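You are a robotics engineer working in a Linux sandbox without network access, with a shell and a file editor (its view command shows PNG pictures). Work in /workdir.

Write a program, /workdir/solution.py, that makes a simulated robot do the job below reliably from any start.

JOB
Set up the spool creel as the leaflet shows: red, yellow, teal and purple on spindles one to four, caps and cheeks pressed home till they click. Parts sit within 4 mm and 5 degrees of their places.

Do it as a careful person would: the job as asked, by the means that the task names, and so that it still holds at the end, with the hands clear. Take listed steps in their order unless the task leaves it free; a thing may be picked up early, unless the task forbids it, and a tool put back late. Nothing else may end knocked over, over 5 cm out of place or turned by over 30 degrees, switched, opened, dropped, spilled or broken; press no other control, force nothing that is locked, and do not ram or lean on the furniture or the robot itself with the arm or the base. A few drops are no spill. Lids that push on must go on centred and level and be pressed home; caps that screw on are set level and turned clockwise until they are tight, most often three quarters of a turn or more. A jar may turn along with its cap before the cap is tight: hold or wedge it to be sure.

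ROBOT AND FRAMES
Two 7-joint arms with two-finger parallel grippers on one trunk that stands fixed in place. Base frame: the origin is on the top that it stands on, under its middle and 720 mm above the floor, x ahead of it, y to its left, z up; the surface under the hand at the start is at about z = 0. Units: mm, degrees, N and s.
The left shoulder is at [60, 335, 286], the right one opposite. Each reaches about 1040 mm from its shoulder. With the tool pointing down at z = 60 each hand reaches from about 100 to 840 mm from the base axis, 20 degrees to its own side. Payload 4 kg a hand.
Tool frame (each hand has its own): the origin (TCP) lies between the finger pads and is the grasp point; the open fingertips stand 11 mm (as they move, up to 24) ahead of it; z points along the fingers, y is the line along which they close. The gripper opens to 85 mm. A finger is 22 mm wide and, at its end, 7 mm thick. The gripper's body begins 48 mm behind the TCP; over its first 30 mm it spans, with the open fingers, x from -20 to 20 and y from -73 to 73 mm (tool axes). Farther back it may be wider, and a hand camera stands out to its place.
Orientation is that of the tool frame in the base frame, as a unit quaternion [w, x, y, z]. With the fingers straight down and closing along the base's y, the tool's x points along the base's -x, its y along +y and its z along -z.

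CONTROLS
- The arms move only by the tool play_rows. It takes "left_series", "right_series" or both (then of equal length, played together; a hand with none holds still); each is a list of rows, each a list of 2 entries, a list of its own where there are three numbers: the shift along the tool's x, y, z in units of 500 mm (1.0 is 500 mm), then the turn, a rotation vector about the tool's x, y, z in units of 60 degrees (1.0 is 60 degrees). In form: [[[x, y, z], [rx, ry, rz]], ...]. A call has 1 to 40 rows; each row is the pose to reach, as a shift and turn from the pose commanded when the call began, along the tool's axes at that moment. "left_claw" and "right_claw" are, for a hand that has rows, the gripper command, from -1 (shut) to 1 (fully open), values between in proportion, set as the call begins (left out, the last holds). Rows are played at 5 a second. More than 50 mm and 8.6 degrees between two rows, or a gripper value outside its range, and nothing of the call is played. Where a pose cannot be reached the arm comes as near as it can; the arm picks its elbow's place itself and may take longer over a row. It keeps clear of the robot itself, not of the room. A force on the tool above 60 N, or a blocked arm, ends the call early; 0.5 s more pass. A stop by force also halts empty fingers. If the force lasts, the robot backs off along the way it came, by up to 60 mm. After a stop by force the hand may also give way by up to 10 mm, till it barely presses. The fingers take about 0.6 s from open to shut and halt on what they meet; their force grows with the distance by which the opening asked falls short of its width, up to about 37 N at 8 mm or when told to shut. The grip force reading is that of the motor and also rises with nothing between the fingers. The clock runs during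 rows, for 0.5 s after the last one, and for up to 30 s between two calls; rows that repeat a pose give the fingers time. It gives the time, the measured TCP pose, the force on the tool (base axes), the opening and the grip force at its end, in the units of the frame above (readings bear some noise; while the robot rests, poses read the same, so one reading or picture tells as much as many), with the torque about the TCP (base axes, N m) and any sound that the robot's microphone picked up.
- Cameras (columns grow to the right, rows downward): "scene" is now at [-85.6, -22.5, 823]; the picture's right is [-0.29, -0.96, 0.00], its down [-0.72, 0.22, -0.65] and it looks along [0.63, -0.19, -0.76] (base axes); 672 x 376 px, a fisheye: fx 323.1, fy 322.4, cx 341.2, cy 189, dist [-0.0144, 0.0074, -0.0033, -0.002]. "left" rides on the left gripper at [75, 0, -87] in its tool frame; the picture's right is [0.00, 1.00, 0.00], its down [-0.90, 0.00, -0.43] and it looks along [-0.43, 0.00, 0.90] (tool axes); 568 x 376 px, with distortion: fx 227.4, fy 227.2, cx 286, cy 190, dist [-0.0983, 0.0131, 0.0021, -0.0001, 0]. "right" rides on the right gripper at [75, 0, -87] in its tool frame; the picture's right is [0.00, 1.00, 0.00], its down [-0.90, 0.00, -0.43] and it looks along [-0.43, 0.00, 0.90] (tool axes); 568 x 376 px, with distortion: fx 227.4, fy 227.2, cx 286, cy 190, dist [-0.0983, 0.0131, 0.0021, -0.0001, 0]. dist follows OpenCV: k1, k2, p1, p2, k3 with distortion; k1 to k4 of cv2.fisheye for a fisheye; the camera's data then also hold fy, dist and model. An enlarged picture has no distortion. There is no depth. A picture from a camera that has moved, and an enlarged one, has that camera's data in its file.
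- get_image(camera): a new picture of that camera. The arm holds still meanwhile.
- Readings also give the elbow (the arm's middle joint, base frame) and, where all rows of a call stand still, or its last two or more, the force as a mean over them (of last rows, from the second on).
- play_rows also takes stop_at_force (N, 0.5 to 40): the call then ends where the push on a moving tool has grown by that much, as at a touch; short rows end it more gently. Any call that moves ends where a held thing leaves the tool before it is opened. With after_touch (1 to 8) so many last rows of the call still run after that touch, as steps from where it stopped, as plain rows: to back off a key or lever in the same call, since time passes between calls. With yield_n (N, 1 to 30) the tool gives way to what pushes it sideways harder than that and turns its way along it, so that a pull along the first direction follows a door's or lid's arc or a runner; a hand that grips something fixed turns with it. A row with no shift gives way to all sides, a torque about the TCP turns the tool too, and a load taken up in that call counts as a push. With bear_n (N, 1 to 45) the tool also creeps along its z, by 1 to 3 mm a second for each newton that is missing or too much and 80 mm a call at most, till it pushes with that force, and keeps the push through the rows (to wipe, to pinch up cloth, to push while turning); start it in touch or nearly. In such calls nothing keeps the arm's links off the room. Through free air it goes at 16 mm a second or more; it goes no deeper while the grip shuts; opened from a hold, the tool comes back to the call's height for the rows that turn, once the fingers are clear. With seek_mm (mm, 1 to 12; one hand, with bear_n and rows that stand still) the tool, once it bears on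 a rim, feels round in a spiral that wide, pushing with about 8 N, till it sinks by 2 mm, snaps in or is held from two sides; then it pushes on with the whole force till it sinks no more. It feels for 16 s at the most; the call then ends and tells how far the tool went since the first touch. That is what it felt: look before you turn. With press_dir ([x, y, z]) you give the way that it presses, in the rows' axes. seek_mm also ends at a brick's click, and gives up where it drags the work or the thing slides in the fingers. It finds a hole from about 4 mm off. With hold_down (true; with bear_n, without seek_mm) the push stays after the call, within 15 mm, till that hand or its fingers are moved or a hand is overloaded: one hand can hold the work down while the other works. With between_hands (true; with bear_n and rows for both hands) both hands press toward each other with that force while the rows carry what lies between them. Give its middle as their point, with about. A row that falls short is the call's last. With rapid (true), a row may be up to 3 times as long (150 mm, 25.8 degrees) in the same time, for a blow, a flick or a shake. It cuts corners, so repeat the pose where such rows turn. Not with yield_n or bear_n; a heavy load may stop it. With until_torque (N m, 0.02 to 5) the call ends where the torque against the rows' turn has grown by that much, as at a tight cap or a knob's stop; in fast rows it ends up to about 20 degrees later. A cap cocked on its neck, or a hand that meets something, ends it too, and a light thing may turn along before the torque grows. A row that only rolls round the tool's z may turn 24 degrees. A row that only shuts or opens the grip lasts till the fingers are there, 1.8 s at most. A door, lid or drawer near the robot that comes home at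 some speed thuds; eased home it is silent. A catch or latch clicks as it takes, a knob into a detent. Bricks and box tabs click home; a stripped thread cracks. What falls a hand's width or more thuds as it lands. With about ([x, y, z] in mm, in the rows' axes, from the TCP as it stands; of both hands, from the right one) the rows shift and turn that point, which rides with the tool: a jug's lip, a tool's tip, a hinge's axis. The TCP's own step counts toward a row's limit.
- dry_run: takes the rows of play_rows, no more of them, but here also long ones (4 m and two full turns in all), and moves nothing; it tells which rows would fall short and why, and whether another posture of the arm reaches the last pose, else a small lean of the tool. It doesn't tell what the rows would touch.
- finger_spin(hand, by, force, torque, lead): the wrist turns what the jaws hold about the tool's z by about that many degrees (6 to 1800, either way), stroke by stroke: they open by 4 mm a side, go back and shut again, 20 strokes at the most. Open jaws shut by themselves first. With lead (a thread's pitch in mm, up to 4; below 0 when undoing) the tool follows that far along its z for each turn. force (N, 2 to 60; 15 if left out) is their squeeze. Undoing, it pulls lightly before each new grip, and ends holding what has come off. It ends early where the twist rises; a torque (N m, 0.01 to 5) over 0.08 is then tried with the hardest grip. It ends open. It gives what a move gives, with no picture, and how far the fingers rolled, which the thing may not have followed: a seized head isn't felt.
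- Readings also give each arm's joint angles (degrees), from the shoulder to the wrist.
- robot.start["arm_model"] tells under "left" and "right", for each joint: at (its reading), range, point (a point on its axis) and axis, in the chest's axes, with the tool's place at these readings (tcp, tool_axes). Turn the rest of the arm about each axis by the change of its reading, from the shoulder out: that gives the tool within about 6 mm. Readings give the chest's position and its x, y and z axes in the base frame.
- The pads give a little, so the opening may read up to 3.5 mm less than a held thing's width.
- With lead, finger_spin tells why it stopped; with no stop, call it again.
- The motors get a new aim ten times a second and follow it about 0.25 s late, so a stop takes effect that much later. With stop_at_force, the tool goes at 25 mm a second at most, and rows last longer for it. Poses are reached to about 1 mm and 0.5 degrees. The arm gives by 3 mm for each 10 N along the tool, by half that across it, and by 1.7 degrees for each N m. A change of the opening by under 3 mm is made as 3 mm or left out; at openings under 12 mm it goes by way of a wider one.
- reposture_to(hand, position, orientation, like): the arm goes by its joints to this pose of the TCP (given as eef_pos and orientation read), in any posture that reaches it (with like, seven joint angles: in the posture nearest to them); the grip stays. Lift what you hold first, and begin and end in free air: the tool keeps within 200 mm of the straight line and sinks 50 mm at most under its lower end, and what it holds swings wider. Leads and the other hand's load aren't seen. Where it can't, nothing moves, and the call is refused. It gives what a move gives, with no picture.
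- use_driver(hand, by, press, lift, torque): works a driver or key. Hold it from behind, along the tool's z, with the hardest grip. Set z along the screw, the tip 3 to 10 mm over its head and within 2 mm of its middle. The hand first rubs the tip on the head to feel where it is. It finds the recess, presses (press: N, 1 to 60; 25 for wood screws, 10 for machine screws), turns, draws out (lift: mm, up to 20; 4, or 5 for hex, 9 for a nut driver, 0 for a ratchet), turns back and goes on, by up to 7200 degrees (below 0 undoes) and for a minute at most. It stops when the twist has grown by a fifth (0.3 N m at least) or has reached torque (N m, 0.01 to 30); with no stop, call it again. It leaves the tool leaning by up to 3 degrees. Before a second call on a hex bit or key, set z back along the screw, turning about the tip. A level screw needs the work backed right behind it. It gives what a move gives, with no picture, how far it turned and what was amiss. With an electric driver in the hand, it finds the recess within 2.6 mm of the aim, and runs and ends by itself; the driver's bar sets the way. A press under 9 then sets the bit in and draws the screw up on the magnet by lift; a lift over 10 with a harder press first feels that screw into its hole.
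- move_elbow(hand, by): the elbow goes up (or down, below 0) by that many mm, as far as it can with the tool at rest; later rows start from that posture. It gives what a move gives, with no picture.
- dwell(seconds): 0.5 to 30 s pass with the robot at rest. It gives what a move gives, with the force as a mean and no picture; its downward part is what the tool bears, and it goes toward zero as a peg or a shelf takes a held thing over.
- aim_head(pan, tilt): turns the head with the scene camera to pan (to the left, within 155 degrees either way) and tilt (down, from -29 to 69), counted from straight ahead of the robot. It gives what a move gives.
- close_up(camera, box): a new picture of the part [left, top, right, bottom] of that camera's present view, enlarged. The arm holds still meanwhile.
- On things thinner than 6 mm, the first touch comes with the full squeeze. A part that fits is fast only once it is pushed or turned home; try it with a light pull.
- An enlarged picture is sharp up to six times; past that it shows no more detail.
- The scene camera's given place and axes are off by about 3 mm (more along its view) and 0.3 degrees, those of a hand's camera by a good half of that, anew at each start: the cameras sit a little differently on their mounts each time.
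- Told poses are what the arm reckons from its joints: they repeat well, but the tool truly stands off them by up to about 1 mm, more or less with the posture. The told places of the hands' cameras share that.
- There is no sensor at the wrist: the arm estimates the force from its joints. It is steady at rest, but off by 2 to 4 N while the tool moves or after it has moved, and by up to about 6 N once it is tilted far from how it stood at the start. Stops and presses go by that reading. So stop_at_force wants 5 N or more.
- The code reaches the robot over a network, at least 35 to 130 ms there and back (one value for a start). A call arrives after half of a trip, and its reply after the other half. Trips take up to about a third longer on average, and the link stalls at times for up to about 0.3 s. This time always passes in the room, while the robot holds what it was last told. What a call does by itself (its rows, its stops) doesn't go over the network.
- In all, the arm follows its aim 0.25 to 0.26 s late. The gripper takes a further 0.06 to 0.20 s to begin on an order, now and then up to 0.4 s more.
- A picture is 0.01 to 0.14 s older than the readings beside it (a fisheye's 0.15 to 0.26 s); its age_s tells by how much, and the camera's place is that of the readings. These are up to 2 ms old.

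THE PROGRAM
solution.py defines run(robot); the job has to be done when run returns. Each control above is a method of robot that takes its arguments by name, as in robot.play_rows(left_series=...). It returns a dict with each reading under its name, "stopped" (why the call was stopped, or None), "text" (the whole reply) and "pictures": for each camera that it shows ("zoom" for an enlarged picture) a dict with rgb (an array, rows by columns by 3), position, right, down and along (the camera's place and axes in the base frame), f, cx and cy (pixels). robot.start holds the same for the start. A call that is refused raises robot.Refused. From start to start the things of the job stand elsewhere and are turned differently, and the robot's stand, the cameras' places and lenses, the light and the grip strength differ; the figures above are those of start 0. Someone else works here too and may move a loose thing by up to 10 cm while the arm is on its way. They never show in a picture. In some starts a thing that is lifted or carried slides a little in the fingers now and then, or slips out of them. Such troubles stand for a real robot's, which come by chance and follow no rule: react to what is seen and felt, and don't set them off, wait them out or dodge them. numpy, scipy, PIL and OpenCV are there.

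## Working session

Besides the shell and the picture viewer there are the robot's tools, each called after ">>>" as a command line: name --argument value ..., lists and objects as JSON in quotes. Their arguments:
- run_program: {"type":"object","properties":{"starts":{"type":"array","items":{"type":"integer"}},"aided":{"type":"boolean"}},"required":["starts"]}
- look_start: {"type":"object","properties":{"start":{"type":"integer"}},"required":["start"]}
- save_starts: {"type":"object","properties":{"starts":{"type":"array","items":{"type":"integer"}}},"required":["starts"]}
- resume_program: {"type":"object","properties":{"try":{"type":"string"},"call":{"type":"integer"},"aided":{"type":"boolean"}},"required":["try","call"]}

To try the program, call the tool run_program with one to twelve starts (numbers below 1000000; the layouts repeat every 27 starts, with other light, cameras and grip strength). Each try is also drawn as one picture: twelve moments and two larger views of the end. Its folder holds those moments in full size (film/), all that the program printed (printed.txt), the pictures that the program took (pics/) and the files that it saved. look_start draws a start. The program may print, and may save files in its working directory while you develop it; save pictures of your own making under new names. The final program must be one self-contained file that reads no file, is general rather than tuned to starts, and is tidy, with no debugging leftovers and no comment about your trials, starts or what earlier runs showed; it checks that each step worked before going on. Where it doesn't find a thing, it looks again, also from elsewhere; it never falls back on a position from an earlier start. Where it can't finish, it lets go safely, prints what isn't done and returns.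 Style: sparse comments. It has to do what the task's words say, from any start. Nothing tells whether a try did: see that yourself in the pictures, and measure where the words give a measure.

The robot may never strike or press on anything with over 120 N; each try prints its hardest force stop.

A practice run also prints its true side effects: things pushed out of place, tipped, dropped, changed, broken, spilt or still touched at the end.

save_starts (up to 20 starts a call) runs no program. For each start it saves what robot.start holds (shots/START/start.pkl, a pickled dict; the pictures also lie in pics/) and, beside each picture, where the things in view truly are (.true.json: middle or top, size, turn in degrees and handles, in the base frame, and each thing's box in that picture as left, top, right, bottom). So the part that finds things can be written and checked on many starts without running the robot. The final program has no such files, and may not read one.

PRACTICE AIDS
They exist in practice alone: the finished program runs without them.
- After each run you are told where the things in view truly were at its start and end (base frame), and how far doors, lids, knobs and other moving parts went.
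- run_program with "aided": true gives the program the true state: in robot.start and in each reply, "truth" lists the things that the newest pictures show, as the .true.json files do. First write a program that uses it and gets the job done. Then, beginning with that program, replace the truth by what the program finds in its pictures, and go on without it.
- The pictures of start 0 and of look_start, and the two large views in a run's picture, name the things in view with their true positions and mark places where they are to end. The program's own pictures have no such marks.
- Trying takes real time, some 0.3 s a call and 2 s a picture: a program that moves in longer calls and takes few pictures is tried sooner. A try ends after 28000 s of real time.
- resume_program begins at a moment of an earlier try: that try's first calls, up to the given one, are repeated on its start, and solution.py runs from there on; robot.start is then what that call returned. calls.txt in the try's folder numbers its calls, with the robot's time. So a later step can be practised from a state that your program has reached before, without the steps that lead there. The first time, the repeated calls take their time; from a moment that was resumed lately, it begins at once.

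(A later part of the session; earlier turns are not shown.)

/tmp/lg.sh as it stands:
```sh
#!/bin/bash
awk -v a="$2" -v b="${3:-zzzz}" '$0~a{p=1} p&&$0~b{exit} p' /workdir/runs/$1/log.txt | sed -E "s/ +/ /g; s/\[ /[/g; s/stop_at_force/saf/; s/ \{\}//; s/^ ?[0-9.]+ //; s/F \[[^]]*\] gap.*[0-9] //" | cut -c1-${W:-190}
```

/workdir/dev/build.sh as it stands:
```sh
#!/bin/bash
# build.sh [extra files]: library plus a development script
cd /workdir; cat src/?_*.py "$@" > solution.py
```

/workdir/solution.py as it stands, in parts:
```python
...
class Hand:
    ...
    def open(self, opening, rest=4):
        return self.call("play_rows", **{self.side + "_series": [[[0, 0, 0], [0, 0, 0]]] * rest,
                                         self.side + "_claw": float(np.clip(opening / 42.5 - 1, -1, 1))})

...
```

```bash
cd /workdir && cat src/c_view.py src/c_xfind.py; cat dev/drop.py dev/ev.sh
```

```text
# ---------------------------------------------------------------- pictures

COLOURS = {
    "pale": ((0.03, -0.03, 0.55), (0.13, 0.13, 0.4)),
    "black": ((0.04, 0.0, -1.2), (0.14, 0.14, 0.5)),
    "orange": ((0.49, -0.44, -0.3), (0.12, 0.16, 0.45)),
    "wood": ((0.19, -0.37, 0.1), (0.11, 0.14, 0.55)),
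    "brown": ((0.32, -0.26, -1.1), (0.14, 0.17, 0.5)),
    "green": ((-0.47, -0.56, -0.7), (0.2, 0.22, 0.6)),
    "red": ((1.6, 0.2, -1.1), (0.45, 0.35, 0.8)),
    "yellow": ((0.3, -1.7, -0.8), (0.2, 0.45, 0.8)),
    "teal": ((-1.35, 0.0, -1.1), (0.5, 0.2, 0.8)),
    "purple": ((0.8, 0.82, -1.0), (0.3, 0.3, 0.8)),
}


def grid(x, y, step):
    return np.stack(np.meshgrid(np.arange(x[0], x[1] + step / 2, step), np.arange(y[0], y[1] + step / 2, step), 0.0,
                                indexing="ij"), -1)[:, :, 0]


class View:
    """An enlarged, undistorted picture and the camera that took it."""

    def __init__(self, picture, correction=np.eye(4), screens=()):
        self.rgb = np.ascontiguousarray(picture["rgb"])
        self.axes = np.array([picture[k] for k in ("right", "down", "along")], float) @ correction[:3, :3].T
        self.eye = apply(correction, picture["position"])
        self.f, self.centre = picture["f"], np.array([picture["cx"], picture["cy"]]) - 0.5
        self.size = np.array(self.rgb.shape[1::-1])
        self.screens = screens

    def project(self, points):
        p = (np.asarray(points, float) - self.eye) @ self.axes.T
        return p[..., :2] / np.maximum(p[..., 2:], 1e-3) * self.f + self.centre

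    def on_level(self, pixels, z):
        rays = (np.asarray(pixels, float) - self.centre) / self.f @ self.axes[:2] + self.axes[2]
        return self.eye + rays * (z - self.eye[2]) / np.minimum(rays[..., 2:], -1e-3)

    def inside(self, pixels, margin=0):
        return np.all((pixels >= margin) & (pixels <= self.size - 1 - margin), axis=-1)

    def sees(self, points, others=(), margin=0):
        seen = self.inside(self.project(points), margin)
        for thing in [*others, *self.screens]:
            seen[seen] = ~thing.hides(points[seen], self.eye)
        return seen

    def shows(self, thing, others):
        """The share of a thing that nothing else hides."""
        return self.sees(apply(thing.pose, thing.solid.balls[:, :3]), others, 3).mean()

    def sample(self, pixels, image=None):
        pixels = pixels.astype(np.float32)
        return cv2.remap(self.rgb if image is None else image, pixels[..., 0], pixels[..., 1], cv2.INTER_LINEAR,
                         borderMode=cv2.BORDER_REPLICATE)

    def tone(self):
        """Log red to green, blue to green and brightness, against the table's grey."""
        rgb = np.log(cv2.GaussianBlur(self.rgb.astype(np.float32), (0, 0), 0.6) + 3)
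        tone = np.dstack([rgb[..., 0] - rgb[..., 1], rgb[..., 2] - rgb[..., 1], rgb.mean(2)])
        points = grid((0, 650), (-420, 480), 12.0)
        pixels = self.project(points)
        table = self.sample(pixels, tone)[self.inside(pixels)]
        if len(table) < 150:
            table = tone[::4, ::4].reshape(-1, 3)
        off = np.linalg.norm(table[:, :2] - [0.02, -0.06], axis=1)
        table = table[off <= max(0.17, np.percentile(off, 10))]
        return tone - np.median(table[table[:, 2] > np.percentile(table[:, 2], 75) - 0.7], 0)

    def likeness(self, colour, points):
        """From 0 to 1, how much the picture shows that colour at each point of a grid."""
        pixels = self.project(points)
        if colour == "contrast":
            slope = np.linalg.norm(np.gradient(self.sample(pixels, self.tone), axis=(0, 1)), axis=(0, -1))
            return slope / (slope + 0.08) * self.inside(pixels)
        mean, stray = COLOURS[colour]
        return np.exp(-0.5 * (((self.sample(pixels, self.tone) - mean) / stray) ** 2).sum(-1)) * self.inside(pixels)


class Trace:
    """The edge strength across a thing's outline in one view, and how the outline moves with its pose."""

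    def __init__(self, view, thing, frame, screens, spread):
        P, tangents, outward = thing.solid.outline(apply(inv(thing.pose), view.eye))
        P, tangents, outward = apply(thing.pose, P), tangents @ thing.pose[:3, :3].T, outward @ thing.pose[:3, :3].T
        scale = view.f / np.linalg.norm(P - view.eye, axis=1)
        along = view.project(P + 0.1 * tangents) - view.project(P)
        seen = view.sees(P + 0.35 * outward, screens, 3) & (np.linalg.norm(along, axis=1) > 0.02 * scale)
        P, along, self.scale = P[seen], unit(along[seen]), scale[seen]
        self.pixels, self.normals = view.project(P), along[:, ::-1] * [1, -1]

        def drift(moved):
            return ((view.project(moved) - self.pixels) * self.normals).sum(1) * 10

        self.slope = np.stack([drift(apply(frame @ pose_of(nudge) @ inv(frame), P)) for nudge in np.eye(6) * 0.1], 1)
        self.swell = drift(P + 0.1 * outward[seen])
        self.reach = int(np.clip(2 * np.linalg.norm(self.slope * spread, axis=1).max(initial=0), 6, 150)) + 3
        self.strength = np.zeros((0, 2 * self.reach + 1))
        if len(P):
            line = self.pixels[:, None] + np.arange(-self.reach, self.reach + 1)[:, None] * self.normals[:, None]
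            tone = 16 * np.sqrt(view.rgb.astype(np.float32) + 6)
            profile = np.mean([view.sample(line + along[:, None] * k, tone) for k in range(-2, 3)], 0)
            self.strength = np.linalg.norm(gaussian_filter1d(profile, 1.0, axis=1, order=1), axis=2)

    def score(self, steps, slack):
        """How well each of the pose steps lays the outline on edges."""
        edge = self.strength ** 2 / (self.strength ** 2 + 25)
        edge = gaussian_filter1d(edge, max(0.7, slack * np.median(self.scale)), axis=1)
        at = np.clip(np.rint(steps @ self.slope.T).astype(int) + self.reach, 0, 2 * self.reach)
        return edge[np.arange(len(edge)), at].sum(1) * np.sqrt(max(1.0, slack * np.median(self.scale)))

    def nearest_edges(self, step, slack):
        """For each outline point: where its edge is found (pixels), and a weight."""
        s, n = self.strength, np.arange(len(self.strength))
        off = np.arange(1 - self.reach, self.reach) - (self.slope @ step)[:, None]
        peak = (s[:, 1:-1] >= s[:, :-2]) & (s[:, 1:-1] > s[:, 2:])
        width = np.maximum(0.8, slack * self.scale)[:, None]
        merit = peak * s[:, 1:-1] ** 2 / (s[:, 1:-1] ** 2 + 16) * np.exp(-0.5 * (off / width) ** 2)
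        k = merit.argmax(1)
        a, b, c = s[n, k], s[n, k + 1], s[n, k + 2]
        return k + 1 - self.reach + np.clip((c - a) / np.maximum(4 * b - 2 * a - 2 * c, 1e-6), -1, 1), merit[n, k]


def fit(views, things, spread, others=()):
    """Lays the outline of a thing, or of several that move with the first, on the pictures' edges. spread tells how
    unsure its pose is, along and about its own axes. Returns the fitted pose and the share of the outline found."""
    things = things if isinstance(things, list) else [things]
    start, spread = things[0].pose, np.maximum(spread, 1e-3)
    random = np.random.default_rng(0)
    total, share = np.zeros(6), 0.0
    for width in (1.0, 0.3, 0.05):
        frame = start @ pose_of(total)
        here = [thing.at(frame @ inv(start) @ thing.pose) for thing in things]
        traces = [Trace(view, thing, frame, [*here, *others], spread * width) for view in views for thing in here]
        traces = [t for t in traces if len(t.pixels) > 5]
        if not traces:
            return start, 0.0
        step, worth = np.zeros(6), min(1, 100 / sum(len(t.pixels) for t in traces))
        if width > 0.1:
            steps, size = np.zeros((1, 6)), spread * width
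            for _ in range(5):
                slack = 0.35 * np.linalg.norm(size[:3]) / np.sqrt(3)
                tries = steps[random.integers(len(steps), size=2000)] + random.normal(size=(2000, 6)) * size
                tries = np.vstack([steps, tries])
                score = sum(t.score(tries, slack) for t in traces)
                score *= np.exp(-0.01 * (((tries + total) / spread) ** 2).sum(1))
                steps, size = tries[np.argsort(-score)[:30]], size * 0.5
            step = steps[0]
        for slack in (0.6, 0.6, 0.4, 0.4, 0.3, 0.3):
            A, b, found = np.diag(np.r_[spread, 0.2] ** -2), np.r_[-total / spread ** 2, 0], []
            for t in traces:
                offset, weight = t.nearest_edges(step, slack)
                found.append(weight)
                weight, slope = weight * worth / (0.6 ** 2 + (0.3 * t.scale) ** 2), np.c_[t.slope, t.swell]
                A, b = A + slope.T @ (slope * weight[:, None]), b + slope.T @ (offset * weight)
            step, share = np.linalg.solve(A, b)[:6], np.mean(np.concatenate(found) > 0.15)
        total = numbers(pose_of(total) @ pose_of(step))
    return start @ pose_of(total), share


def best_of(fits):
    return max(fits, key=lambda found: found[1])


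def best_fit(views, thing, spread, others=()):
    """A fit, with narrower and wider tries if much of the outline is missed."""
    pose, share = fit(views, thing, spread, others)
    if share < 0.85:
        pose, share = best_of([(pose, share), fit(views, thing, np.multiply(spread, 0.2), others)])
    if share < 0.8:
        starts = [fit(views, thing, np.multiply(spread, 4), others)[0]]
        starts += [pose @ shift(x) for x in (-24, -16, -8, 8, 16, 24) if thing.solid.radius > 100]
        wider = best_of(fit(views, thing.at(start), spread, others) for start in starts)
        if wider[1] > share + 0.08:
            return wider
    return pose, share


# ---------------------------------------------------------------- finding things by their colours

def patch(x, y):
    return Solid(Piece(x, y, 1))


def ring(inner, outer):
    return Solid(Piece(outer, outer, 1, axis=2), *[Piece(inner, inner, 2, axis=2, cut=True)] * (inner > 0))


def border(x, y, inner, outer):
    def grown(by, **cut):
        return Piece(*[np.array((-s, s) if np.isscalar(s) else s) + (-by, by) for s in (x, y)], 1, **cut)
    return Solid(grown(outer), grown(inner, cut=True))


class Pattern:
    """Marks (colour, height, weight, area) that together tell a thing from above."""

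    def __init__(self, *marks, step=2.0, yaws=(0,), least=0.4, spacing=20.0):
        self.marks, self.step, self.yaws, self.least, self.spacing = marks, step, yaws, least, spacing
        self.reach = step * np.ceil(max(np.linalg.norm(m[3].middle) + m[3].radius for m in marks) / step)

    def search(self, views, x, y, z=0.0):
        """Scores and poses within these spans of x and y, the best first."""
        around = grid((-self.reach, self.reach), (-self.reach, self.reach), self.step)
        points = grid(np.add(x, (-self.reach, self.reach)), np.add(y, (-self.reach, self.reach)), self.step)
        maps = {(colour, height): np.max([v.likeness(colour, points + UP * (z + height)) for v in views], 0).astype(np.float32)
                for colour, height in {mark[:2] for mark in self.marks}}
        scores = 0
        for colour, height, weight, area in self.marks:
            masks = [(area.distance(apply(turn(z=-yaw), around)) < 0).astype(np.float32) for yaw in self.yaws]
            scores += weight * np.array([cv2.matchTemplate(maps[colour, height], m / m.sum(), cv2.TM_CCORR) for m in masks])
        best, found = scores.max(0), []
        centres = points[len(around) // 2:, len(around) // 2:][:best.shape[0], :best.shape[1]]
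        while best.max() > self.least and len(found) < 20:
            at = np.unravel_index(best.argmax(), best.shape)
            found.append((best[at], shift(*centres[at] + UP * z) @ turn(z=self.yaws[scores[:, at[0], at[1]].argmax()])))
            best[np.linalg.norm(centres - centres[at], axis=-1) < self.spacing] = -np.inf
        return found


ALL_ROUND = range(0, 360, 4)
PATTERNS = {
    "base": Pattern(("orange", DECK, 1, patch(143, 78)), ("orange", DECK, -0.7, border(145, 80, 4, 24)),
                    ("orange", DECK, -0.25, Solid(*[Piece(about(x, 6), about(y, 18), 1) for x, y in SLOTS])),
                    step=4.0, yaws=ALL_ROUND, least=0.3, spacing=400),
    "rack": Pattern(("brown", 8, 1, patch(112, 117)), ("brown", 8, -0.5, border(115, 120, 4, 24)),
                    ("wood", 35, 0.5, Solid(*[Piece(about(x, 34), about(y, 6), 1) for x, y in CHEEK_PLACES])),
                    step=4.0, yaws=ALL_ROUND, least=0.4, spacing=400),
    "board": Pattern(("wood", 8, 0.8, patch(108, (25, 83))), ("wood", 8, -0.5, border(110, (-35, 85), 4, 20)),
                     ("green", 21, 0.8, Solid(*[Piece(about(x, 17), 17, 1, axis=2) for x, _ in PEGS])),
                     step=4.0, yaws=ALL_ROUND, least=0.8, spacing=400),
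    "leaflet": Pattern(("pale", 10, 1, patch(205, (-96, -86))), ("pale", 0, -1, patch(205, (-118, -102))),
                       *[("pale", z, weight, Solid(*[Piece(about(s * x, 7), about(z * 0.36 - 96, 12), 1) for s in (-1, 1)]))
                         for z in (30, 70) for x, weight in ((202, 0.3), (222, -0.3))],
                       step=4.0, yaws=range(-130, -49, 2), least=0.15, spacing=900),
    "far wall": Pattern(("pale", 0, 1, patch((10, 34), 140)), ("pale", 0, -1, patch((-24, 0), 140)),
                        step=4.0, least=-1, spacing=900),
    "side wall": Pattern(("pale", 0, 1, patch(160, (-34, -10))), ("pale", 0, -1, patch(160, (0, 24))),
                         step=4.0, least=-1, spacing=900),
    "washer": Pattern(("green", 5, 1, ring(7, 17)), ("green", 5, -1, ring(24, 29)), least=0.35, spacing=30),
    "spool": Pattern(("wood", 70, 1, ring(8, 23)), ("wood", 70, -0.7, ring(0, 3.5)), ("wood", 70, -0.5, ring(30, 38)),
                     least=0.25, spacing=40),
    "cap": Pattern(("black", 10, 1, ring(0, 8)), ("black", 10, -1, ring(19, 25)), least=0.5, spacing=19),
    "cheek": Pattern(("wood", 55, 1, patch(34, 5)), ("wood", 55, -1, border(36, 6, 12, 20)),
                     yaws=range(0, 180, 6), least=0.4, spacing=30),
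    "reed": Pattern(("black", 58, 1, patch(112, 2.5)), ("black", 58, -1, border(113, 3, 5, 11)),
                    yaws=range(180), least=0.25, spacing=12),
    "flat cheek": Pattern(("wood", 12, 1, patch(34, (2, 34))), ("wood", 12, 0.5, patch(18, (-12, -2))),
                          ("wood", 12, 0.5, Solid(*[Piece(about(x, 3.5), (38, 56), 1) for x in (-31, -9.5, 9.5, 31)])),
                          ("wood", 12, -1, border(36, (-14, 58), 4, 14)), yaws=range(0, 360, 6), least=0.6, spacing=30),
    "flat reed": Pattern(("black", 10, 1, border(107, 24, 0, 6)), ("black", 10, -0.7, border(113, 31, 3, 9)),
                         yaws=range(0, 180, 2), least=0.2, spacing=15),
    "flat bar": Pattern(("pale", 8, 1, patch(112, 3.5)), ("contrast", 8, 1, patch(112, 5.5)),
                        *[(colour, 8, -1, border(112, 5, 4, 10)) for colour in ("pale", "contrast")],
                        yaws=range(180), least=0.25, spacing=12),
    **{f"flat {yarn} spool": Pattern((yarn, 40, 1, patch(28, 17)), (yarn, 30, -1, border(35, 26, 2, 12)),
                                     ("wood", 40, 0.5, Solid(*[Piece(about(x, 2.5), 17, 1) for x in (-32.5, 32.5)])),
                                     yaws=range(0, 180, 6), least=0.3, spacing=30) for yarn in YARNS},
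}
_rng = None; _travel = Planner.travel; _done = set()
def _travel2(self, hand, goal):
    n = len(self.bench.placed)
    if hand.held and n not in _done:
        _done.add(n)
        if _rng.uniform() < _P[hand.held.name.split()[-1]]:
            if _rng.uniform() < 0.4: hand.move(shift(z=-_rng.uniform(0, 85)) @ hand.pose)
            else:
                way = next(w for w in self.ways(hand, goal) if self.is_free(hand, w))
                q = np.concatenate([np.linspace(a, b, 10)[1:] for a, b in zip(way, way[1:])]); k = _rng.integers(len(q) - 1)
                _travel(self, hand, q[k])
            load, hand.held = hand.load, None
            log('DROP', load.name, load.middle); hand.open(hand.gap + 20, rest=3); hand.open(0)
            raise Lost(load, 'was dropped')
    return _travel(self, hand, goal)
Planner.travel = _travel2
_run1 = run
def run(robot):
    global _rng
    _rng = np.random.default_rng(int(abs(robot.start['left_eef_pos'][0] * 10 + robot.start['pictures']['left']['f'] * 100))); _run1(robot)
#!/bin/bash
# ev.sh RUN...: the events of runs
for r in "$@"; do echo == $r; grep -E '!!|DROP|STEP|fit .* find_fallen|SET_ASIDE|FETCH|Traceback' $r/log.txt | sed -E 's/moved \[[^]]*\] //; s/ +/ /g; s/\[ /[/g' | cut -c1-130 | awk '{k=$3 $4 $5 $6 $7; if(k==p){c++}else{if(c)printf " x%d",c+1; c=0; printf "\n%s",$0}; p=k}' | awk '/STEP/{h=$0;f="";next} /FETCH/&&h{f=1;next} h&&NF{print h;h=""} NF{print}' | head -${N:-40}; done
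```

```bash
cd /workdir && dev/build.sh dev/log.py && python -c "import ast;ast.parse(open('solution.py').read())" && cat dev/log.py | head -80; ls runs | tail -30
```

```text
# ---- development logging
import pickle, time, os, traceback, sys
np.set_printoptions(precision=2, suppress=True, linewidth=220)
_LOG = open('log.txt', 'w'); _T = {'t': 0, 'n': 0, 'fit': 0, 'truth': []}
os.makedirs('fits', exist_ok=True)
def log(*a): print('%6.1f #%d' % (_T['t'], _T['n']), *a, file=_LOG, flush=True)
class Spy:
    def __init__(s, r): s.r = r; s.start = r.start; s.Refused = r.Refused
    def __getattr__(s, name):
        f = getattr(s.r, name)
        def g(**k):
            try: r = f(**k)
            except s.r.Refused as e:
                log('REFUSED', name, e); raise
            _T['n'] += 1; _T['t'] = r.get('time_s', _T['t'])
            if r.get('truth'): _T['truth'] = r['truth']
            if name in ('play_rows', 'reposture_to'):
                side = k.get('hand') or ('left' if 'left_series' in k else 'right')
                opts = {a: (np.round(b, 2).tolist()) for a, b in k.items() if a not in ('hand', 'position', 'orientation', 'like') and 'series' not in a}
                extra = {a: b for a, b in r.items() if b and not a.startswith(('left', 'right', 'chest', 'head ', 'stopped')) and a not in ('text', 'time_s', 'pictures', 'truth')}
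                lines = ['STOP' if 'changed by as much' in r['stopped'] else 'STOP ' + r['stopped'][:150]] if r['stopped'] else []
                opts.pop('press_dir', 0)
                log('  ', name[:4], side[0], sys._getframe(2).f_back.f_code.co_name, len(k.get(side + '_series', ())), opts, np.array(r[side + '_eef_pos']), 'q', np.round(r[side + '_joint angles']).astype(int), 'F', np.round(r[side + '_ft_force'], 1), 'gap', r[side + '_finger_gap'], r[side + '_grasp_force'], extra or '', ' | '.join(lines)[:400])
            return r
        return g
_fit = fit
def _overlay(view, thing, others):
    im = (255 * (view.rgb[..., ::-1] / 255.) ** .7).astype('u1').copy()
    Pp, tn, out = thing.solid.outline(apply(inv(thing.pose), view.eye))
    seen = view.sees(apply(thing.pose, Pp + .35 * out), [thing, *others])
    for u in view.project(apply(thing.pose, Pp[seen])): cv2.circle(im, (int(round(u[0] * 16)), int(round(u[1] * 16))), 12, (255, 255, 0), -1, cv2.LINE_AA, 4)
    return im
def _spec(t):
    for n, v in list(globals().items()):
        if v is t.solid: return n, t.pose, t.name
    return [(p.middle, p.half, p.axis, p.cut, p.drawn) for p in t.solid.pieces], t.pose, t.name
def fit(views, things, spread, others=()):
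    pose, share = _fit(views, things, spread, others)
    who = sys._getframe(1).f_code.co_name
    if who == 'best_fit': who = sys._getframe(2).f_code.co_name + '*'
    thing, *more = things if isinstance(things, list) else [things]
    if who != 'take_stock' and not (who == 'ranked' and (share < 0.72 or len(views) == 1 and share < 0.8)):
        _T['fit'] += 1; k = _T['fit']
        tr = _T['truth']; tr = tr.get('things', tr) if isinstance(tr, dict) else tr
        mid = thing.at(pose).middle; c = [t for t in tr if all(w in t['name'] for w in thing.name.split())]
        e = min([mid - t['centre'] for t in c], key=np.linalg.norm) if c else ''
        log('  fit', k, who, thing.name, 'share %.2f' % share, 'moved', numbers(inv(thing.pose) @ pose), 'at', pose[:3, 3], '%.1f' % yaw_of(pose), 'err', e)
        cv2.imwrite('fits/%03d.jpg' % k, _overlay(views[-1], thing.at(pose), others), [1, 88])
        pickle.dump(dict(views=[dict(rgb=cv2.imencode('.jpg', v.rgb, [1, 97])[1], axes=v.axes, eye=v.eye, f=v.f, centre=v.centre, size=v.size, screens=[_spec(t) for t in v.screens]) for v in views], thing=_spec(thing), more=[_spec(t) for t in more], spread=spread, others=[_spec(t) for t in others]), open('fits/%03d.pkl' % k, 'wb'))
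    return pose, share
def _wrap(cls, name, after=None):
    f = getattr(cls, name)
    def g(self, *a, **k):
        t0 = time.process_time()
        if not after: log(name.upper(), *[x if isinstance(x, str) else getattr(x, 'name', getattr(x, 'side', '')) for x in a])
        try: r = f(self, *a, **k)
        except Hiccup as e:
            if not hasattr(e, 'told'): log('!!', name, type(e).__name__, e); e.told = 1
            raise
        if after: log(name, '%.1fs' % (time.process_time() - t0), after(self, r, *a))
        return r
    setattr(cls, name, g)
for _n in ('step', 'take', 'fetch', 'aim', 'insert', 'recover', 'press', 'set_aside', 'inspect', 'withdraw'):
    if hasattr(Job, _n): _wrap(Job, _n)
for _n in ('calibrate', 'study', 'hunt', 'examine', 'find_fallen'): _wrap(Lookout, _n)
_wrap(Bench, 'take_stock', lambda b, r, *a: ' '.join('%s%.2f@%d,%d,%d' % (p.name[:3], b.scores.get(p, 0), *p.pose[:3, 3]) for p in b.loose))
_wrap(Planner, 'pick', lambda p, r, *a: (round(r[0], 1), r[1].side, r[2].round().tolist(), 'spin', round(yaw_of(r[3])), 'tilt', round(180 - lean_of(r[4].pose)), 'w', r[4].width) if len(r) > 1 else 'none')
_wrap(Lookout, 'calibrate', lambda j, r, h: numbers(h.correction))
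_wrap(Job, 'insert', lambda j, r, h, g: 'height %.1f' % (h.load.pose[2, 3] - g[2, 3]))
_wrap(Job, 'attempt', lambda j, r, *a: 'ok')
_wrap(Lookout, 'examine', lambda j, r, h, p: 'off %.1f %s' % (min(misplacement(p, j.bench.base.pose @ s) for n, s in STEPS if n == p.name), p.name))
def _dump(job):
    b = job.bench
    d = dict(n=_T['n'], start={k: v for k, v in job.lookout.robot.start.items() if k in ('arm_model', 'chest position', 'chest axes')},
             pictures={k: {a: (c.shape if a == 'rgb' else c) for a, c in dict(p).items()} for k, p in job.lookout.robot.start['pictures'].items()},
             fixtures={k: _spec(t) for k, t in b.fixtures.items()}, spots=b.spots, unseen=b.unseen, studied=b.studied,
             hands=[(h.correction, h.calibrated) for h in job.hands], scores=[b.scores.get(p, 1) for p in b.loose],
             **{k: [_spec(t) for t in getattr(b, k)] for k in ('room', 'loose', 'racked', 'fallen', 'placed')})
025_start30
026_start31
026_start32
026_start33
026_start34
026_start35
026_start36
027_start28
027_start29
027_start30
027_start37
027_start38
028_start29
028_start30
028_start38
028_start39
028_start40
028_start41
029_start54
029_start55
029_start56
029_start57
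029_start58
029_start59
029_start60
029_start61
029_start62
029_start63
029_start64
029_start65
```

>>> run_program --starts '[66,67,68,69,70,71,72,73]'

```text
start 66: the program ran to its end; ended at 1054 s after 517 calls; force stops 0; side effects: none; picture: runs/030_start66/film.png
truly, at the start (base frame, mm): creel base middle [331.0, 142.0, 58.0], turned -87.0 degrees; felt brake washer middle [236.0, 513.0, 19.0], turned -84.0 degrees; red yarn spool middle [86.0, 201.0, 35.0], turned -102.0 degrees; felt brake washer middle [290.0, 518.0, 19.0], turned -84.0 degrees; yellow yarn spool middle [179.0, 187.0, 35.0], turned 179.0 degrees; felt brake washer middle [343.0, 523.0, 19.0], turned -84.0 degrees; teal yarn spool middle [279.0, 391.0, 35.0], turned -63.0 degrees; felt brake washer middle [397.0, 529.0, 19.0], turned -84.0 degrees; purple yarn spool middle [380.0, 405.0, 35.0], turned 50.0 degrees; tension bar middle [322.0, -148.0, 21.0], turned -97.0 degrees; tension bar middle [315.0, -203.0, 21.0], turned -97.0 degrees; reed middle [309.0, -258.0, 47.0], turned -7.0 degrees; stop cap middle [154.0, 300.0, 10.0], turned 159.0 degrees; stop cap middle [477.0, 547.0, 10.0], turned 19.0 degrees; stop cap middle [369.0, 335.0, 10.0], turned -175.0 degrees; stop cap middle [514.0, 351.0, 10.0], turned 162.0 degrees
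truly, at the end (base frame, mm): creel base middle [331.0, 142.0, 58.0], turned -87.0 degrees; felt brake washer middle [380.0, 109.0, 28.0], turned -163.0 degrees; red yarn spool middle [372.0, 250.0, 65.0], turned -145.0 degrees; felt brake washer middle [382.0, 39.0, 28.0], turned 145.0 degrees; yellow yarn spool middle [376.0, 179.0, 65.0], turned 136.0 degrees; felt brake washer middle [373.0, 248.0, 28.0], turned 162.0 degrees; teal yarn spool middle [381.0, 109.0, 65.0], turned -29.0 degrees; felt brake washer middle [376.0, 179.0, 28.0], turned 176.0 degrees; purple yarn spool middle [383.0, 39.0, 65.0], turned -7.0 degrees; tension bar middle [312.0, 140.0, 66.0], turned 3.0 degrees; tension bar middle [270.0, 140.0, 66.0], turned 3.0 degrees; reed middle [291.0, 141.0, 68.0], turned 93.0 degrees; stop cap middle [373.0, 249.0, 113.0], turned 162.0 degrees; stop cap middle [383.0, 39.0, 113.0], turned -129.0 degrees; stop cap middle [380.0, 109.0, 113.0], turned 172.0 degrees; stop cap middle [376.0, 179.0, 113.0], turned 120.0 degrees
The creel is set up.
sim 1054 s, 517 calls, cpu 65

start 67: the program ran to its end; ended at 1157 s after 540 calls; force stops 0; side effects: none; picture: runs/030_start67/film.png
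truly, at the start (base frame, mm): creel base middle [272.0, -117.0, 58.0], turned 9.0 degrees; felt brake washer middle [234.0, 303.0, 19.0], turned -94.0 degrees; red yarn spool middle [335.0, 202.0, 35.0], turned -121.0 degrees; felt brake washer middle [288.0, 300.0, 19.0], turned -94.0 degrees; yellow yarn spool middle [45.0, 87.0, 35.0], turned 99.0 degrees; felt brake washer middle [342.0, 296.0, 19.0], turned -94.0 degrees; teal yarn spool middle [103.0, 219.0, 35.0], turned 106.0 degrees; felt brake washer middle [396.0, 292.0, 19.0], turned -94.0 degrees; purple yarn spool middle [387.0, 94.0, 35.0], turned -83.0 degrees; tension bar middle [285.0, -384.0, 21.0], turned -66.0 degrees; tension bar middle [308.0, -434.0, 21.0], turned -66.0 degrees; reed middle [331.0, -485.0, 47.0], turned 24.0 degrees; stop cap middle [403.0, 427.0, 10.0], turned 4.0 degrees; stop cap middle [618.0, 169.0, 10.0], turned -180.0 degrees; stop cap middle [301.0, 117.0, 10.0], turned -20.0 degrees; stop cap middle [493.0, 327.0, 10.0], turned 17.0 degrees
truly, at the end (base frame, mm): creel base middle [272.0, -117.0, 58.0], turned 9.0 degrees; felt brake washer middle [368.0, -54.0, 28.0], turned -119.0 degrees; red yarn spool middle [160.0, -87.0, 65.0], turned -143.0 degrees; felt brake washer middle [230.0, -75.0, 28.0], turned -58.0 degrees; yellow yarn spool middle [231.0, -75.0, 65.0], turned 63.0 degrees; felt brake washer middle [161.0, -86.0, 28.0], turned 90.0 degrees; teal yarn spool middle [299.0, -65.0, 65.0], turned 117.0 degrees; felt brake washer middle [299.0, -64.0, 28.0], turned -128.0 degrees; purple yarn spool middle [369.0, -54.0, 65.0], turned -92.0 degrees; tension bar middle [276.0, -135.0, 66.0], turned -81.0 degrees; tension bar middle [282.0, -176.0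, 66.0], turned 99.0 degrees; reed middle [278.0, -156.0, 68.0], turned 9.0 degrees; stop cap middle [230.0, -76.0, 113.0], turned -137.0 degrees; stop cap middle [299.0, -65.0, 113.0], turned 65.0 degrees; stop cap middle [161.0, -87.0, 113.0], turned 34.0 degrees; stop cap middle [369.0, -54.0, 113.0], turned 146.0 degrees
The creel is set up.
sim 1157 s, 540 calls, cpu 72

start 68: the program ran to its end; ended at 1293 s after 623 calls; force stops 0; side effects: none; picture: runs/030_start68/film.png
truly, at the start (base frame, mm): creel base middle [353.0, 131.0, 58.0], turned -86.0 degrees; felt brake washer middle [291.0, 523.0, 19.0], turned -91.0 degrees; red yarn spool middle [321.0, 340.0, 35.0], turned -25.0 degrees; felt brake washer middle [345.0, 522.0, 19.0], turned -91.0 degrees; yellow yarn spool middle [162.0, 42.0, 35.0], turned 66.0 degrees; felt brake washer middle [399.0, 522.0, 19.0], turned -91.0 degrees; teal yarn spool middle [394.0, 663.0, 35.0], turned -19.0 degrees; felt brake washer middle [453.0, 521.0, 19.0], turned -91.0 degrees; purple yarn spool middle [597.0, 388.0, 35.0], turned 159.0 degrees; tension bar middle [285.0, -190.0, 21.0], turned -68.0 degrees; tension bar middle [306.0, -241.0, 21.0], turned -68.0 degrees; reed middle [327.0, -293.0, 47.0], turned 22.0 degrees; stop cap middle [123.0, 659.0, 10.0], turned 19.0 degrees; stop cap middle [147.0, 361.0, 10.0], turned 114.0 degrees; slotted cheek middle [199.0, -150.0, 43.0], turned -68.0 degrees; slotted cheek middle [301.0, -109.0, 43.0], turned -68.0 degrees
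truly, at the end (base frame, mm): creel base middle [353.0, 131.0, 58.0], turned -86.0 degrees; felt brake washer middle [408.0, 30.0, 28.0], turned 142.0 degrees; red yarn spool middle [393.0, 240.0, 65.0], turned -21.0 degrees; felt brake washer middle [398.0, 170.0, 28.0], turned 165.0 degrees; yellow yarn spool middle [398.0, 171.0, 65.0], turned 56.0 degrees; felt brake washer middle [392.0, 240.0, 28.0], turned -9.0 degrees; teal yarn spool middle [403.0, 99.0, 65.0], turned -145.0 degrees; felt brake washer middle [403.0, 100.0, 28.0], turned -141.0 degrees; purple yarn spool middle [408.0, 29.0, 65.0], turned 73.0 degrees; tension bar middle [335.0, 129.0, 66.0], turned 4.0 degrees; tension bar middle [293.0, 127.0, 66.0], turned 4.0 degrees; reed middle [313.0, 128.0, 68.0], turned 94.0 degrees; stop cap middle [403.0, 100.0, 113.0], turned 53.0 degrees; stop cap middle [397.0, 170.0, 113.0], turned -119.0 degrees; stop cap middle [408.0, 30.0, 113.0], turned 73.0 degrees; stop cap middle [392.0, 240.0, 113.0], turned 54.0 degrees
The creel is set up.
sim 1293 s, 623 calls, cpu 99

start 69: the program ran to its end; ended at 1357 s after 602 calls; force stops 0; side effects: none; picture: runs/030_start69/film.png
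truly, at the start (base frame, mm): creel base middle [290.0, -54.0, 58.0], turned -90.0 degrees; felt brake washer middle [241.0, 313.0, 19.0], turned -93.0 degrees; red yarn spool middle [550.0, 160.0, 35.0], turned 115.0 degrees; felt brake washer middle [295.0, 310.0, 19.0], turned -93.0 degrees; yellow yarn spool middle [470.0, 124.0, 35.0], turned 89.0 degrees; felt brake washer middle [349.0, 307.0, 19.0], turned -93.0 degrees; teal yarn spool middle [318.0, 197.0, 35.0], turned 176.0 degrees; felt brake washer middle [403.0, 303.0, 19.0], turned -93.0 degrees; purple yarn spool middle [239.0, 149.0, 35.0], turned 123.0 degrees; tension bar middle [306.0, -351.0, 21.0], turned -93.0 degrees; tension bar middle [303.0, -406.0, 21.0], turned -93.0 degrees; reed middle [300.0, -461.0, 47.0], turned -3.0 degrees; stop cap middle [400.0, 437.0, 10.0], turned 173.0 degrees; stop cap middle [130.0, 189.0, 10.0], turned 70.0 degrees; stop cap middle [173.0, 166.0, 10.0], turned 74.0 degrees; slotted cheek middle [245.0, -278.0, 43.0], turned -93.0 degrees
truly, at the end (base frame, mm): creel base middle [290.0, -54.0, 58.0], turned -90.0 degrees; felt brake washer middle [337.0, 51.0, 28.0], turned 83.0 degrees; red yarn spool middle [337.0, 52.0, 65.0], turned 130.0 degrees; felt brake washer middle [338.0, -159.0, 28.0], turned -95.0 degrees; yellow yarn spool middle [336.0, -19.0, 65.0], turned 31.0 degrees; felt brake washer middle [337.0, -90.0, 28.0], turned 114.0 degrees; teal yarn spool middle [338.0, -88.0, 65.0], turned 116.0 degrees; felt brake washer middle [337.0, -18.0, 28.0], turned -127.0 degrees; purple yarn spool middle [337.0, -159.0, 65.0], turned 61.0 degrees; tension bar middle [272.0, -55.0, 66.0], turned 0.0 degrees; tension bar middle [230.0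, -54.0, 66.0], turned -180.0 degrees; reed middle [250.0, -53.0, 68.0], turned 90.0 degrees; stop cap middle [337.0, 51.0, 113.0], turned -157.0 degrees; stop cap middle [337.0, -19.0, 113.0], turned -35.0 degrees; stop cap middle [337.0, -89.0, 113.0], turned -1.0 degrees; stop cap middle [337.0, -159.0, 113.0], turned 144.0 degrees
The creel is set up.
sim 1357 s, 602 calls, cpu 138

start 70: the program ran to its end; ended at 1924 s after 789 calls; force stops 0; side effects: none; picture: runs/030_start70/film.png
truly, at the start (base frame, mm): creel base middle [260.0, -102.0, 58.0], turned -169.0 degrees; felt brake washer middle [307.0, 316.0, 19.0], turned -92.0 degrees; red yarn spool middle [297.0, 153.0, 35.0], turned 7.0 degrees; felt brake washer middle [361.0, 314.0, 19.0], turned -92.0 degrees; yellow yarn spool middle [444.0, 223.0, 35.0], turned -95.0 degrees; felt brake washer middle [415.0, 313.0, 19.0], turned -92.0 degrees; teal yarn spool middle [97.0, 137.0, 35.0], turned -86.0 degrees; felt brake washer middle [469.0, 311.0, 19.0], turned -92.0 degrees; purple yarn spool middle [360.0, 491.0, 35.0], turned 64.0 degrees; tension bar middle [270.0, -373.0, 21.0], turned -71.0 degrees; tension bar middle [288.0, -425.0, 21.0], turned -71.0 degrees; reed middle [306.0, -478.0, 47.0], turned 19.0 degrees; stop cap middle [261.0, 70.0, 10.0], turned 175.0 degrees; stop cap middle [364.0, 92.0, 10.0], turned -109.0 degrees; stop cap middle [408.0, 78.0, 10.0], turned -140.0 degrees; slotted cheek middle [186.0, -329.0, 43.0], turned -71.0 degrees
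truly, at the end (base frame, mm): creel base middle [260.0, -102.0, 58.0], turned -169.0 degrees; felt brake washer middle [371.0, -129.0, 28.0], turned -53.0 degrees; red yarn spool middle [372.0, -129.0, 65.0], turned 2.0 degrees; felt brake washer middle [302.0, -142.0, 28.0], turned 161.0 degrees; yellow yarn spool middle [303.0, -143.0, 65.0], turned -115.0 degrees; felt brake washer middle [234.0, -154.0, 28.0], turned 141.0 degrees; teal yarn spool middle [234.0, -155.0, 65.0], turned -90.0 degrees; felt brake washer middle [165.0, -168.0, 28.0], turned 174.0 degrees; purple yarn spool middle [164.0, -168.0, 65.0], turned -1.0 degrees; tension bar middle [255.0, -84.0, 66.0], turned -79.0 degrees; tension bar middle [248.0, -43.0, 66.0], turned -79.0 degrees; reed middle [251.0, -63.0, 68.0], turned 11.0 degrees; stop cap middle [371.0, -129.0, 113.0], turned 51.0 degrees; stop cap middle [165.0, -168.0, 113.0], turned -149.0 degrees; stop cap middle [303.0, -142.0, 113.0], turned -53.0 degrees; stop cap middle [234.0, -155.0, 113.0], turned 127.0 degrees
The creel is set up.
sim 1924 s, 789 calls, cpu 259

start 71: the program ran to its end; ended at 1251 s after 594 calls; force stops 0; side effects: none; picture: runs/030_start71/film.png
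truly, at the start (base frame, mm): creel base middle [203.0, 21.0, 58.0], turned -87.0 degrees; red yarn spool middle [355.0, 230.0, 35.0], turned -111.0 degrees; felt brake washer middle [186.0, 422.0, 19.0], turned -83.0 degrees; yellow yarn spool middle [224.0, 264.0, 35.0], turned 101.0 degrees; felt brake washer middle [239.0, 428.0, 19.0], turned -83.0 degrees; teal yarn spool middle [432.0, 316.0, 35.0], turned -94.0 degrees; felt brake washer middle [293.0, 434.0, 19.0], turned -83.0 degrees; purple yarn spool middle [390.0, 30.0, 35.0], turned -1.0 degrees; tension bar middle [298.0, -290.0, 21.0], turned -88.0 degrees; tension bar middle [300.0, -345.0, 21.0], turned -88.0 degrees; reed middle [303.0, -400.0, 47.0], turned 2.0 degrees; stop cap middle [462.0, 551.0, 10.0], turned 40.0 degrees; stop cap middle [369.0, 373.0, 10.0], turned 73.0 degrees; stop cap middle [29.0, 196.0, 10.0], turned 96.0 degrees; stop cap middle [360.0, 317.0, 10.0], turned 177.0 degrees; slotted cheek middle [230.0, -223.0, 43.0], turned -88.0 degrees
truly, at the end (base frame, mm): creel base middle [203.0, 21.0, 58.0], turned -87.0 degrees; red yarn spool middle [245.0, 128.0, 65.0], turned -81.0 degrees; yellow yarn spool middle [249.0, 58.0, 65.0], turned 74.0 degrees; teal yarn spool middle [252.0, -12.0, 65.0], turned -100.0 degrees; felt brake washer middle [252.0, -12.0, 28.0], turned -76.0 degrees; purple yarn spool middle [255.0, -82.0, 65.0], turned -44.0 degrees; tension bar middle [184.0, 20.0, 66.0], turned 3.0 degrees; tension bar middle [142.0, 17.0, 66.0], turned -177.0 degrees; reed middle [162.0, 18.0, 68.0], turned 93.0 degrees; stop cap middle [248.0, 58.0, 113.0], turned -33.0 degrees; stop cap middle [245.0, 128.0, 113.0], turned -30.0 degrees; stop cap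 middle [254.0, -82.0, 113.0], turned -22.0 degrees; stop cap middle [251.0, -12.0, 113.0], turned 165.0 degrees; slotted cheek middle [158.0, 119.0, 47.0], turned -88.0 degrees; slotted cheek middle [167.0, -81.0, 47.0], turned -87.0 degrees
The creel is set up.
sim 1251 s, 594 calls, cpu 91

start 72: the program ran to its end; ended at 1571 s after 730 calls; force stops 0; side effects: none; picture: runs/030_start72/film.png
truly, at the start (base frame, mm): creel base middle [270.0, 176.0, 58.0], turned -93.0 degrees; red yarn spool middle [46.0, 713.0, 35.0], turned 124.0 degrees; yellow yarn spool middle [256.0, 421.0, 35.0], turned 33.0 degrees; felt brake washer middle [191.0, 525.0, 19.0], turned -87.0 degrees; teal yarn spool middle [491.0, 388.0, 35.0], turned -163.0 degrees; felt brake washer middle [245.0, 528.0, 19.0], turned -87.0 degrees; purple yarn spool middle [37.0, 232.0, 35.0], turned -42.0 degrees; tension bar middle [241.0, -92.0, 21.0], turned -94.0 degrees; tension bar middle [237.0, -147.0, 21.0], turned -94.0 degrees; reed middle [233.0, -203.0, 47.0], turned -4.0 degrees; stop cap middle [372.0, 553.0, 10.0], turned 79.0 degrees; stop cap middle [305.0, 665.0, 10.0], turned 158.0 degrees; stop cap middle [565.0, 610.0, 10.0], turned -15.0 degrees; stop cap middle [404.0, 448.0, 10.0], turned -63.0 degrees; slotted cheek middle [181.0, -19.0, 43.0], turned -94.0 degrees; slotted cheek middle [291.0, -27.0, 43.0], turned -94.0 degrees
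truly, at the end (base frame, mm): creel base middle [270.0, 176.0, 58.0], turned -93.0 degrees; red yarn spool middle [323.0, 278.0, 65.0], turned 54.0 degrees; yellow yarn spool middle [317.0, 209.0, 65.0], turned -11.0 degrees; felt brake washer middle [318.0, 209.0, 28.0], turned 116.0 degrees; teal yarn spool middle [315.0, 138.0, 65.0], turned 75.0 degrees; felt brake washer middle [312.0, 69.0, 28.0], turned 167.0 degrees; purple yarn spool middle [311.0, 69.0, 65.0], turned -176.0 degrees; tension bar middle [251.0, 176.0, 66.0], turned 177.0 degrees; tension bar middle [209.0, 180.0, 66.0], turned 177.0 degrees; reed middle [230.0, 178.0, 68.0], turned 87.0 degrees; stop cap middle [322.0, 279.0, 113.0], turned 47.0 degrees; stop cap middle [315.0, 139.0, 113.0], turned 96.0 degrees; stop cap middle [318.0, 209.0, 113.0], turned -78.0 degrees; stop cap middle [312.0, 69.0, 113.0], turned -111.0 degrees; slotted cheek middle [234.0, 278.0, 47.0], turned -92.0 degrees; slotted cheek middle [225.0, 78.0, 47.0], turned -93.0 degrees
The creel is set up.
sim 1571 s, 730 calls, cpu 186

start 73: the program ran to its end; ended at 1008 s after 498 calls; force stops 0; side effects: none; picture: runs/030_start73/film.png
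truly, at the start (base frame, mm): creel base middle [227.0, -40.0, 58.0], turned 0.0 degrees; felt brake washer middle [239.0, 410.0, 19.0], turned -90.0 degrees; red yarn spool middle [341.0, 122.0, 35.0], turned -135.0 degrees; felt brake washer middle [293.0, 410.0, 19.0], turned -90.0 degrees; yellow yarn spool middle [174.0, 318.0, 35.0], turned -63.0 degrees; felt brake washer middle [347.0, 410.0, 19.0], turned -90.0 degrees; teal yarn spool middle [377.0, 275.0, 35.0], turned -19.0 degrees; felt brake washer middle [401.0, 411.0, 19.0], turned -90.0 degrees; purple yarn spool middle [261.0, 294.0, 35.0], turned -73.0 degrees; tension bar middle [321.0, -264.0, 21.0], turned -87.0 degrees; tension bar middle [323.0, -319.0, 21.0], turned -87.0 degrees; reed middle [326.0, -374.0, 47.0], turned 3.0 degrees; stop cap middle [465.0, 552.0, 10.0], turned 92.0 degrees; stop cap middle [493.0, 507.0, 10.0], turned 102.0 degrees; stop cap middle [188.0, 94.0, 10.0], turned 141.0 degrees; stop cap middle [153.0, 401.0, 10.0], turned 85.0 degrees
truly, at the end (base frame, mm): creel base middle [227.0, -40.0, 58.0], turned 0.0 degrees; felt brake washer middle [122.0, 7.0, 28.0], turned -116.0 degrees; red yarn spool middle [121.0, 8.0, 65.0], turned -90.0 degrees; felt brake washer middle [191.0, 8.0, 28.0], turned -160.0 degrees; yellow yarn spool middle [192.0, 8.0, 65.0], turned -50.0 degrees; felt brake washer middle [261.0, 8.0, 28.0], turned -162.0 degrees; teal yarn spool middle [261.0, 8.0, 65.0], turned 72.0 degrees; felt brake washer middle [332.0, 7.0, 28.0], turned -165.0 degrees; purple yarn spool middle [331.0, 8.0, 65.0], turned -58.0 degrees; tension bar middle [226.0, -58.0, 66.0], turned -90.0 degrees; tension bar middle [226.0, -100.0, 66.0], turned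 -90.0 degrees; reed middle [226.0, -80.0, 68.0], turned 0.0 degrees; stop cap middle [122.0, 7.0, 113.0], turned -28.0 degrees; stop cap middle [332.0, 7.0, 113.0], turned 10.0 degrees; stop cap middle [262.0, 7.0, 113.0], turned 141.0 degrees; stop cap middle [192.0, 7.0, 113.0], turned 115.0 degrees
The creel is set up.
sim 1008 s, 498 calls, cpu 60
```

```bash
cd /workdir && N=30 dev/ev.sh runs/030_start6[6-9] runs/030_start7[0-3]; for r in runs/030_*; do echo $r $(grep -c snap $r/log.txt); done
```

```text
== runs/030_start66
 0.0 #0 STEP washer 
 131.6 #46 !! aim Lost the washer slipped out of the fingers
 142.5 #51 fit 70 find_fallen washer share 0.99 at [327.88 459.23 -0.52] -0.0 err 
 142.5 #51 FETCH washer left 
 546.6 #261 STEP cap 
 580.9 #270 !! fetch Hiccup the arm falls short
 580.9 #270 FETCH cap left 
 590.0 #275 !! fetch Hiccup there is no room for the fingers at the cap
 590.0 #275 FETCH cap left 
 607.2 #283 !! fetch Hiccup there is no room for the fingers at the cap
 607.2 #283 FETCH cap left 
== runs/030_start67
 0.0 #0 STEP washer 
 42.7 #19 !! calibrate Hiccup the views of the base disagree x2
 140.9 #53 FETCH washer left 
 652.5 #300 STEP cap 
 670.0 #307 !! fetch Hiccup there is no room for the fingers at the cap
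 670.0 #307 FETCH cap left 
 675.0 #311 !! fetch Hiccup there is no room for the fingers at the cap
 677.2 #312 FETCH cap left 
 686.4 #319 !! fetch Hiccup there is no room for the fingers at the cap
 686.4 #319 FETCH cap left 
 693.8 #325 !! fetch Hiccup there is no room for the fingers at the cap
 693.8 #325 FETCH cap left 
== runs/030_start68
 367.7 #170 STEP teal spool 
 624.2 #280 fit 307 find_fallen teal spool share 0.90 at [392.93 663.16 -0.62] 0.0 err 
 624.2 #280 FETCH teal spool left 
 776.0 #358 STEP cap 
 788.8 #364 !! fetch Hiccup the arm falls short
 788.8 #364 FETCH cap left 
 798.9 #368 !! fetch Lost the cap is gone
 813.1 #372 fit 423 find_fallen cap share 0.91 at [234.65 709.7 -0.38] 120.0 err 
 813.1 #372 FETCH cap left 
 918.9 #435 STEP cap 
 936.1 #444 !! fetch Hiccup the arm falls short
 936.1 #444 FETCH cap right 
 948.5 #449 !! fetch Hiccup there is no room for the fingers at the cap
 948.5 #449 FETCH cap right 
== runs/030_start69
 661.2 #322 STEP cap 
 674.2 #330 !! take Lost the cap lies where the fingers can't take it
 986.5 #426 FETCH cap left 
 991.0 #430 !! fetch Hiccup there is no room for the fingers at the cap
 991.0 #430 FETCH cap left 
== runs/030_start70
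 664.5 #323 STEP cap 
 709.7 #341 !! take Lost the cap lies where the fingers can't take it x2
 944.4 #411 fit 358 find_fallen cap share 0.70 at [241.12 -484.76 21.98] 11.1 err 
 944.4 #411 !! take Lost the cap lies where the fingers can't take it
 972.4 #416 fit 386 find_fallen cap share 0.11 at [247.83 -512.32 5.43] -0.0 err 
1245.5 #505 !! take Lost the cap lies where the fingers can't take it
1321.0 #521 fit 512 find_fallen cap share 0.58 at [212.13 -455.59 -0.89] 179.9 err 
1418.7 #558 fit 564 find_fallen cap share 0.63 at [207.94 -495.84 15.54] 3.8 err 
1448.4 #571 FETCH cap right 
1464.3 #579 !! fetch Hiccup there is no room for the fingers at the cap
1464.3 #579 FETCH cap left 
1480.9 #588 !! fetch Hiccup there is no room for the fingers at the cap
1480.9 #588 FETCH cap right 
1502.2 #597 !! fetch Hiccup there is no room for the fingers at the cap
1502.2 #597 FETCH cap left 
== runs/030_start71
 0.0 #0 STEP washer 
 132.4 #52 !! take Lost the washer lies where the fingers can't take it
 154.6 #56 fit 77 find_fallen washer share 0.96 at [132.21 416.44 16.1 ] 0.0 err 
 154.6 #56 FETCH washer left 
 200.7 #76 STEP washer 
 200.7 #76 !! take Lost the washer lies where the fingers can't take it
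 228.6 #82 fit 96 find_fallen washer share 0.96 at [240.22 428.93 14.74] -0.0 err 
 228.6 #82 FETCH washer right 
 288.8 #107 STEP washer 
 315.0 #120 !! fetch Lost the washer doesn't show clearly
 335.8 #129 fit 115 find_fallen washer share 1.00 at [288.99 438.43 19.72] 7.7 err 
 335.8 #129 FETCH washer left 
 393.0 #152 STEP washer 
 441.2 #176 !! fetch Lost the washer doesn't show clearly
 501.4 #204 fit 158 find_fallen washer share 0.94 at [184.38 421.37 21.56] -9.4 err 
 501.4 #204 FETCH washer right 
 829.7 #380 STEP cap 
 851.5 #388 !! fetch Hiccup the arm falls short
 851.5 #388 FETCH cap left 
== runs/030_start72
 307.1 #132 STEP washer 
 307.1 #132 !! take Lost the washer lies where the fingers can't take it
 360.4 #154 FETCH washer left 
 409.9 #181 STEP red spool 
 644.8 #283 fit 351 find_fallen red spool share 0.86 at [47.16 712.75 -0.4 ] 0.0 err 
 644.8 #283 FETCH red spool left 
 663.8 #293 !! aim Lost the red spool slipped out of the fingers
 702.0 #309 fit 360 find_fallen red spool share 0.85 at [492.91 497.03 23.91] 120.5 err 
 702.0 #309 FETCH red spool left 
1053.9 #508 STEP cap 
1053.9 #508 !! take Lost the cap lies where the fingers can't take it
1216.7 #550 !! find_fallen Hiccup no camera gets a view of that place
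1218.7 #551 FETCH cap left 
== runs/030_start73
 587.0 #283 STEP cap 
 591.9 #288 !! fetch Hiccup there is no room for the fingers at the cap
 591.9 #288 FETCH cap right 
 638.1 #317 STEP cap 
 656.8 #326 !! fetch Lost the cap doesn't show clearly
 675.1 #332 fit 286 find_fallen cap share 0.83 at [587.04 511.11 -0.35] 0.0 err 
 675.1 #332 FETCH cap left 
runs/030_start66 6
runs/030_start67 6
runs/030_start68 6
runs/030_start69 6
runs/030_start70 6
runs/030_start71 6
runs/030_start72 6
runs/030_start73 6
```

```bash
cd /workdir && cat dev/lg.sh; W=200 dev/lg.sh runs/030_start71 40 150 | grep -v '^ *[0-9.]* #[0-9]* *play\|repo' | head -90
```

```text
#!/bin/bash
# lg.sh RUN FROM_PATTERN [TO_PATTERN]
awk -v a="$2" -v b="${3:-zzzz}" '$0~a{p=1} p&&$0~b{exit} p' /workdir/runs/$1/log.txt | sed -E "s/q \[[^]]*\]//; s/ +/ /g; s/\[ /[/g; s/stop_at_force/saf/; s/ \{\}//; s/^ ?[0-9.]+ //" | cut -c1-${W:-190}awk: fatal: cannot open file `/workdir/runs/runs/030_start71/log.txt' for reading: No such file or directory
```

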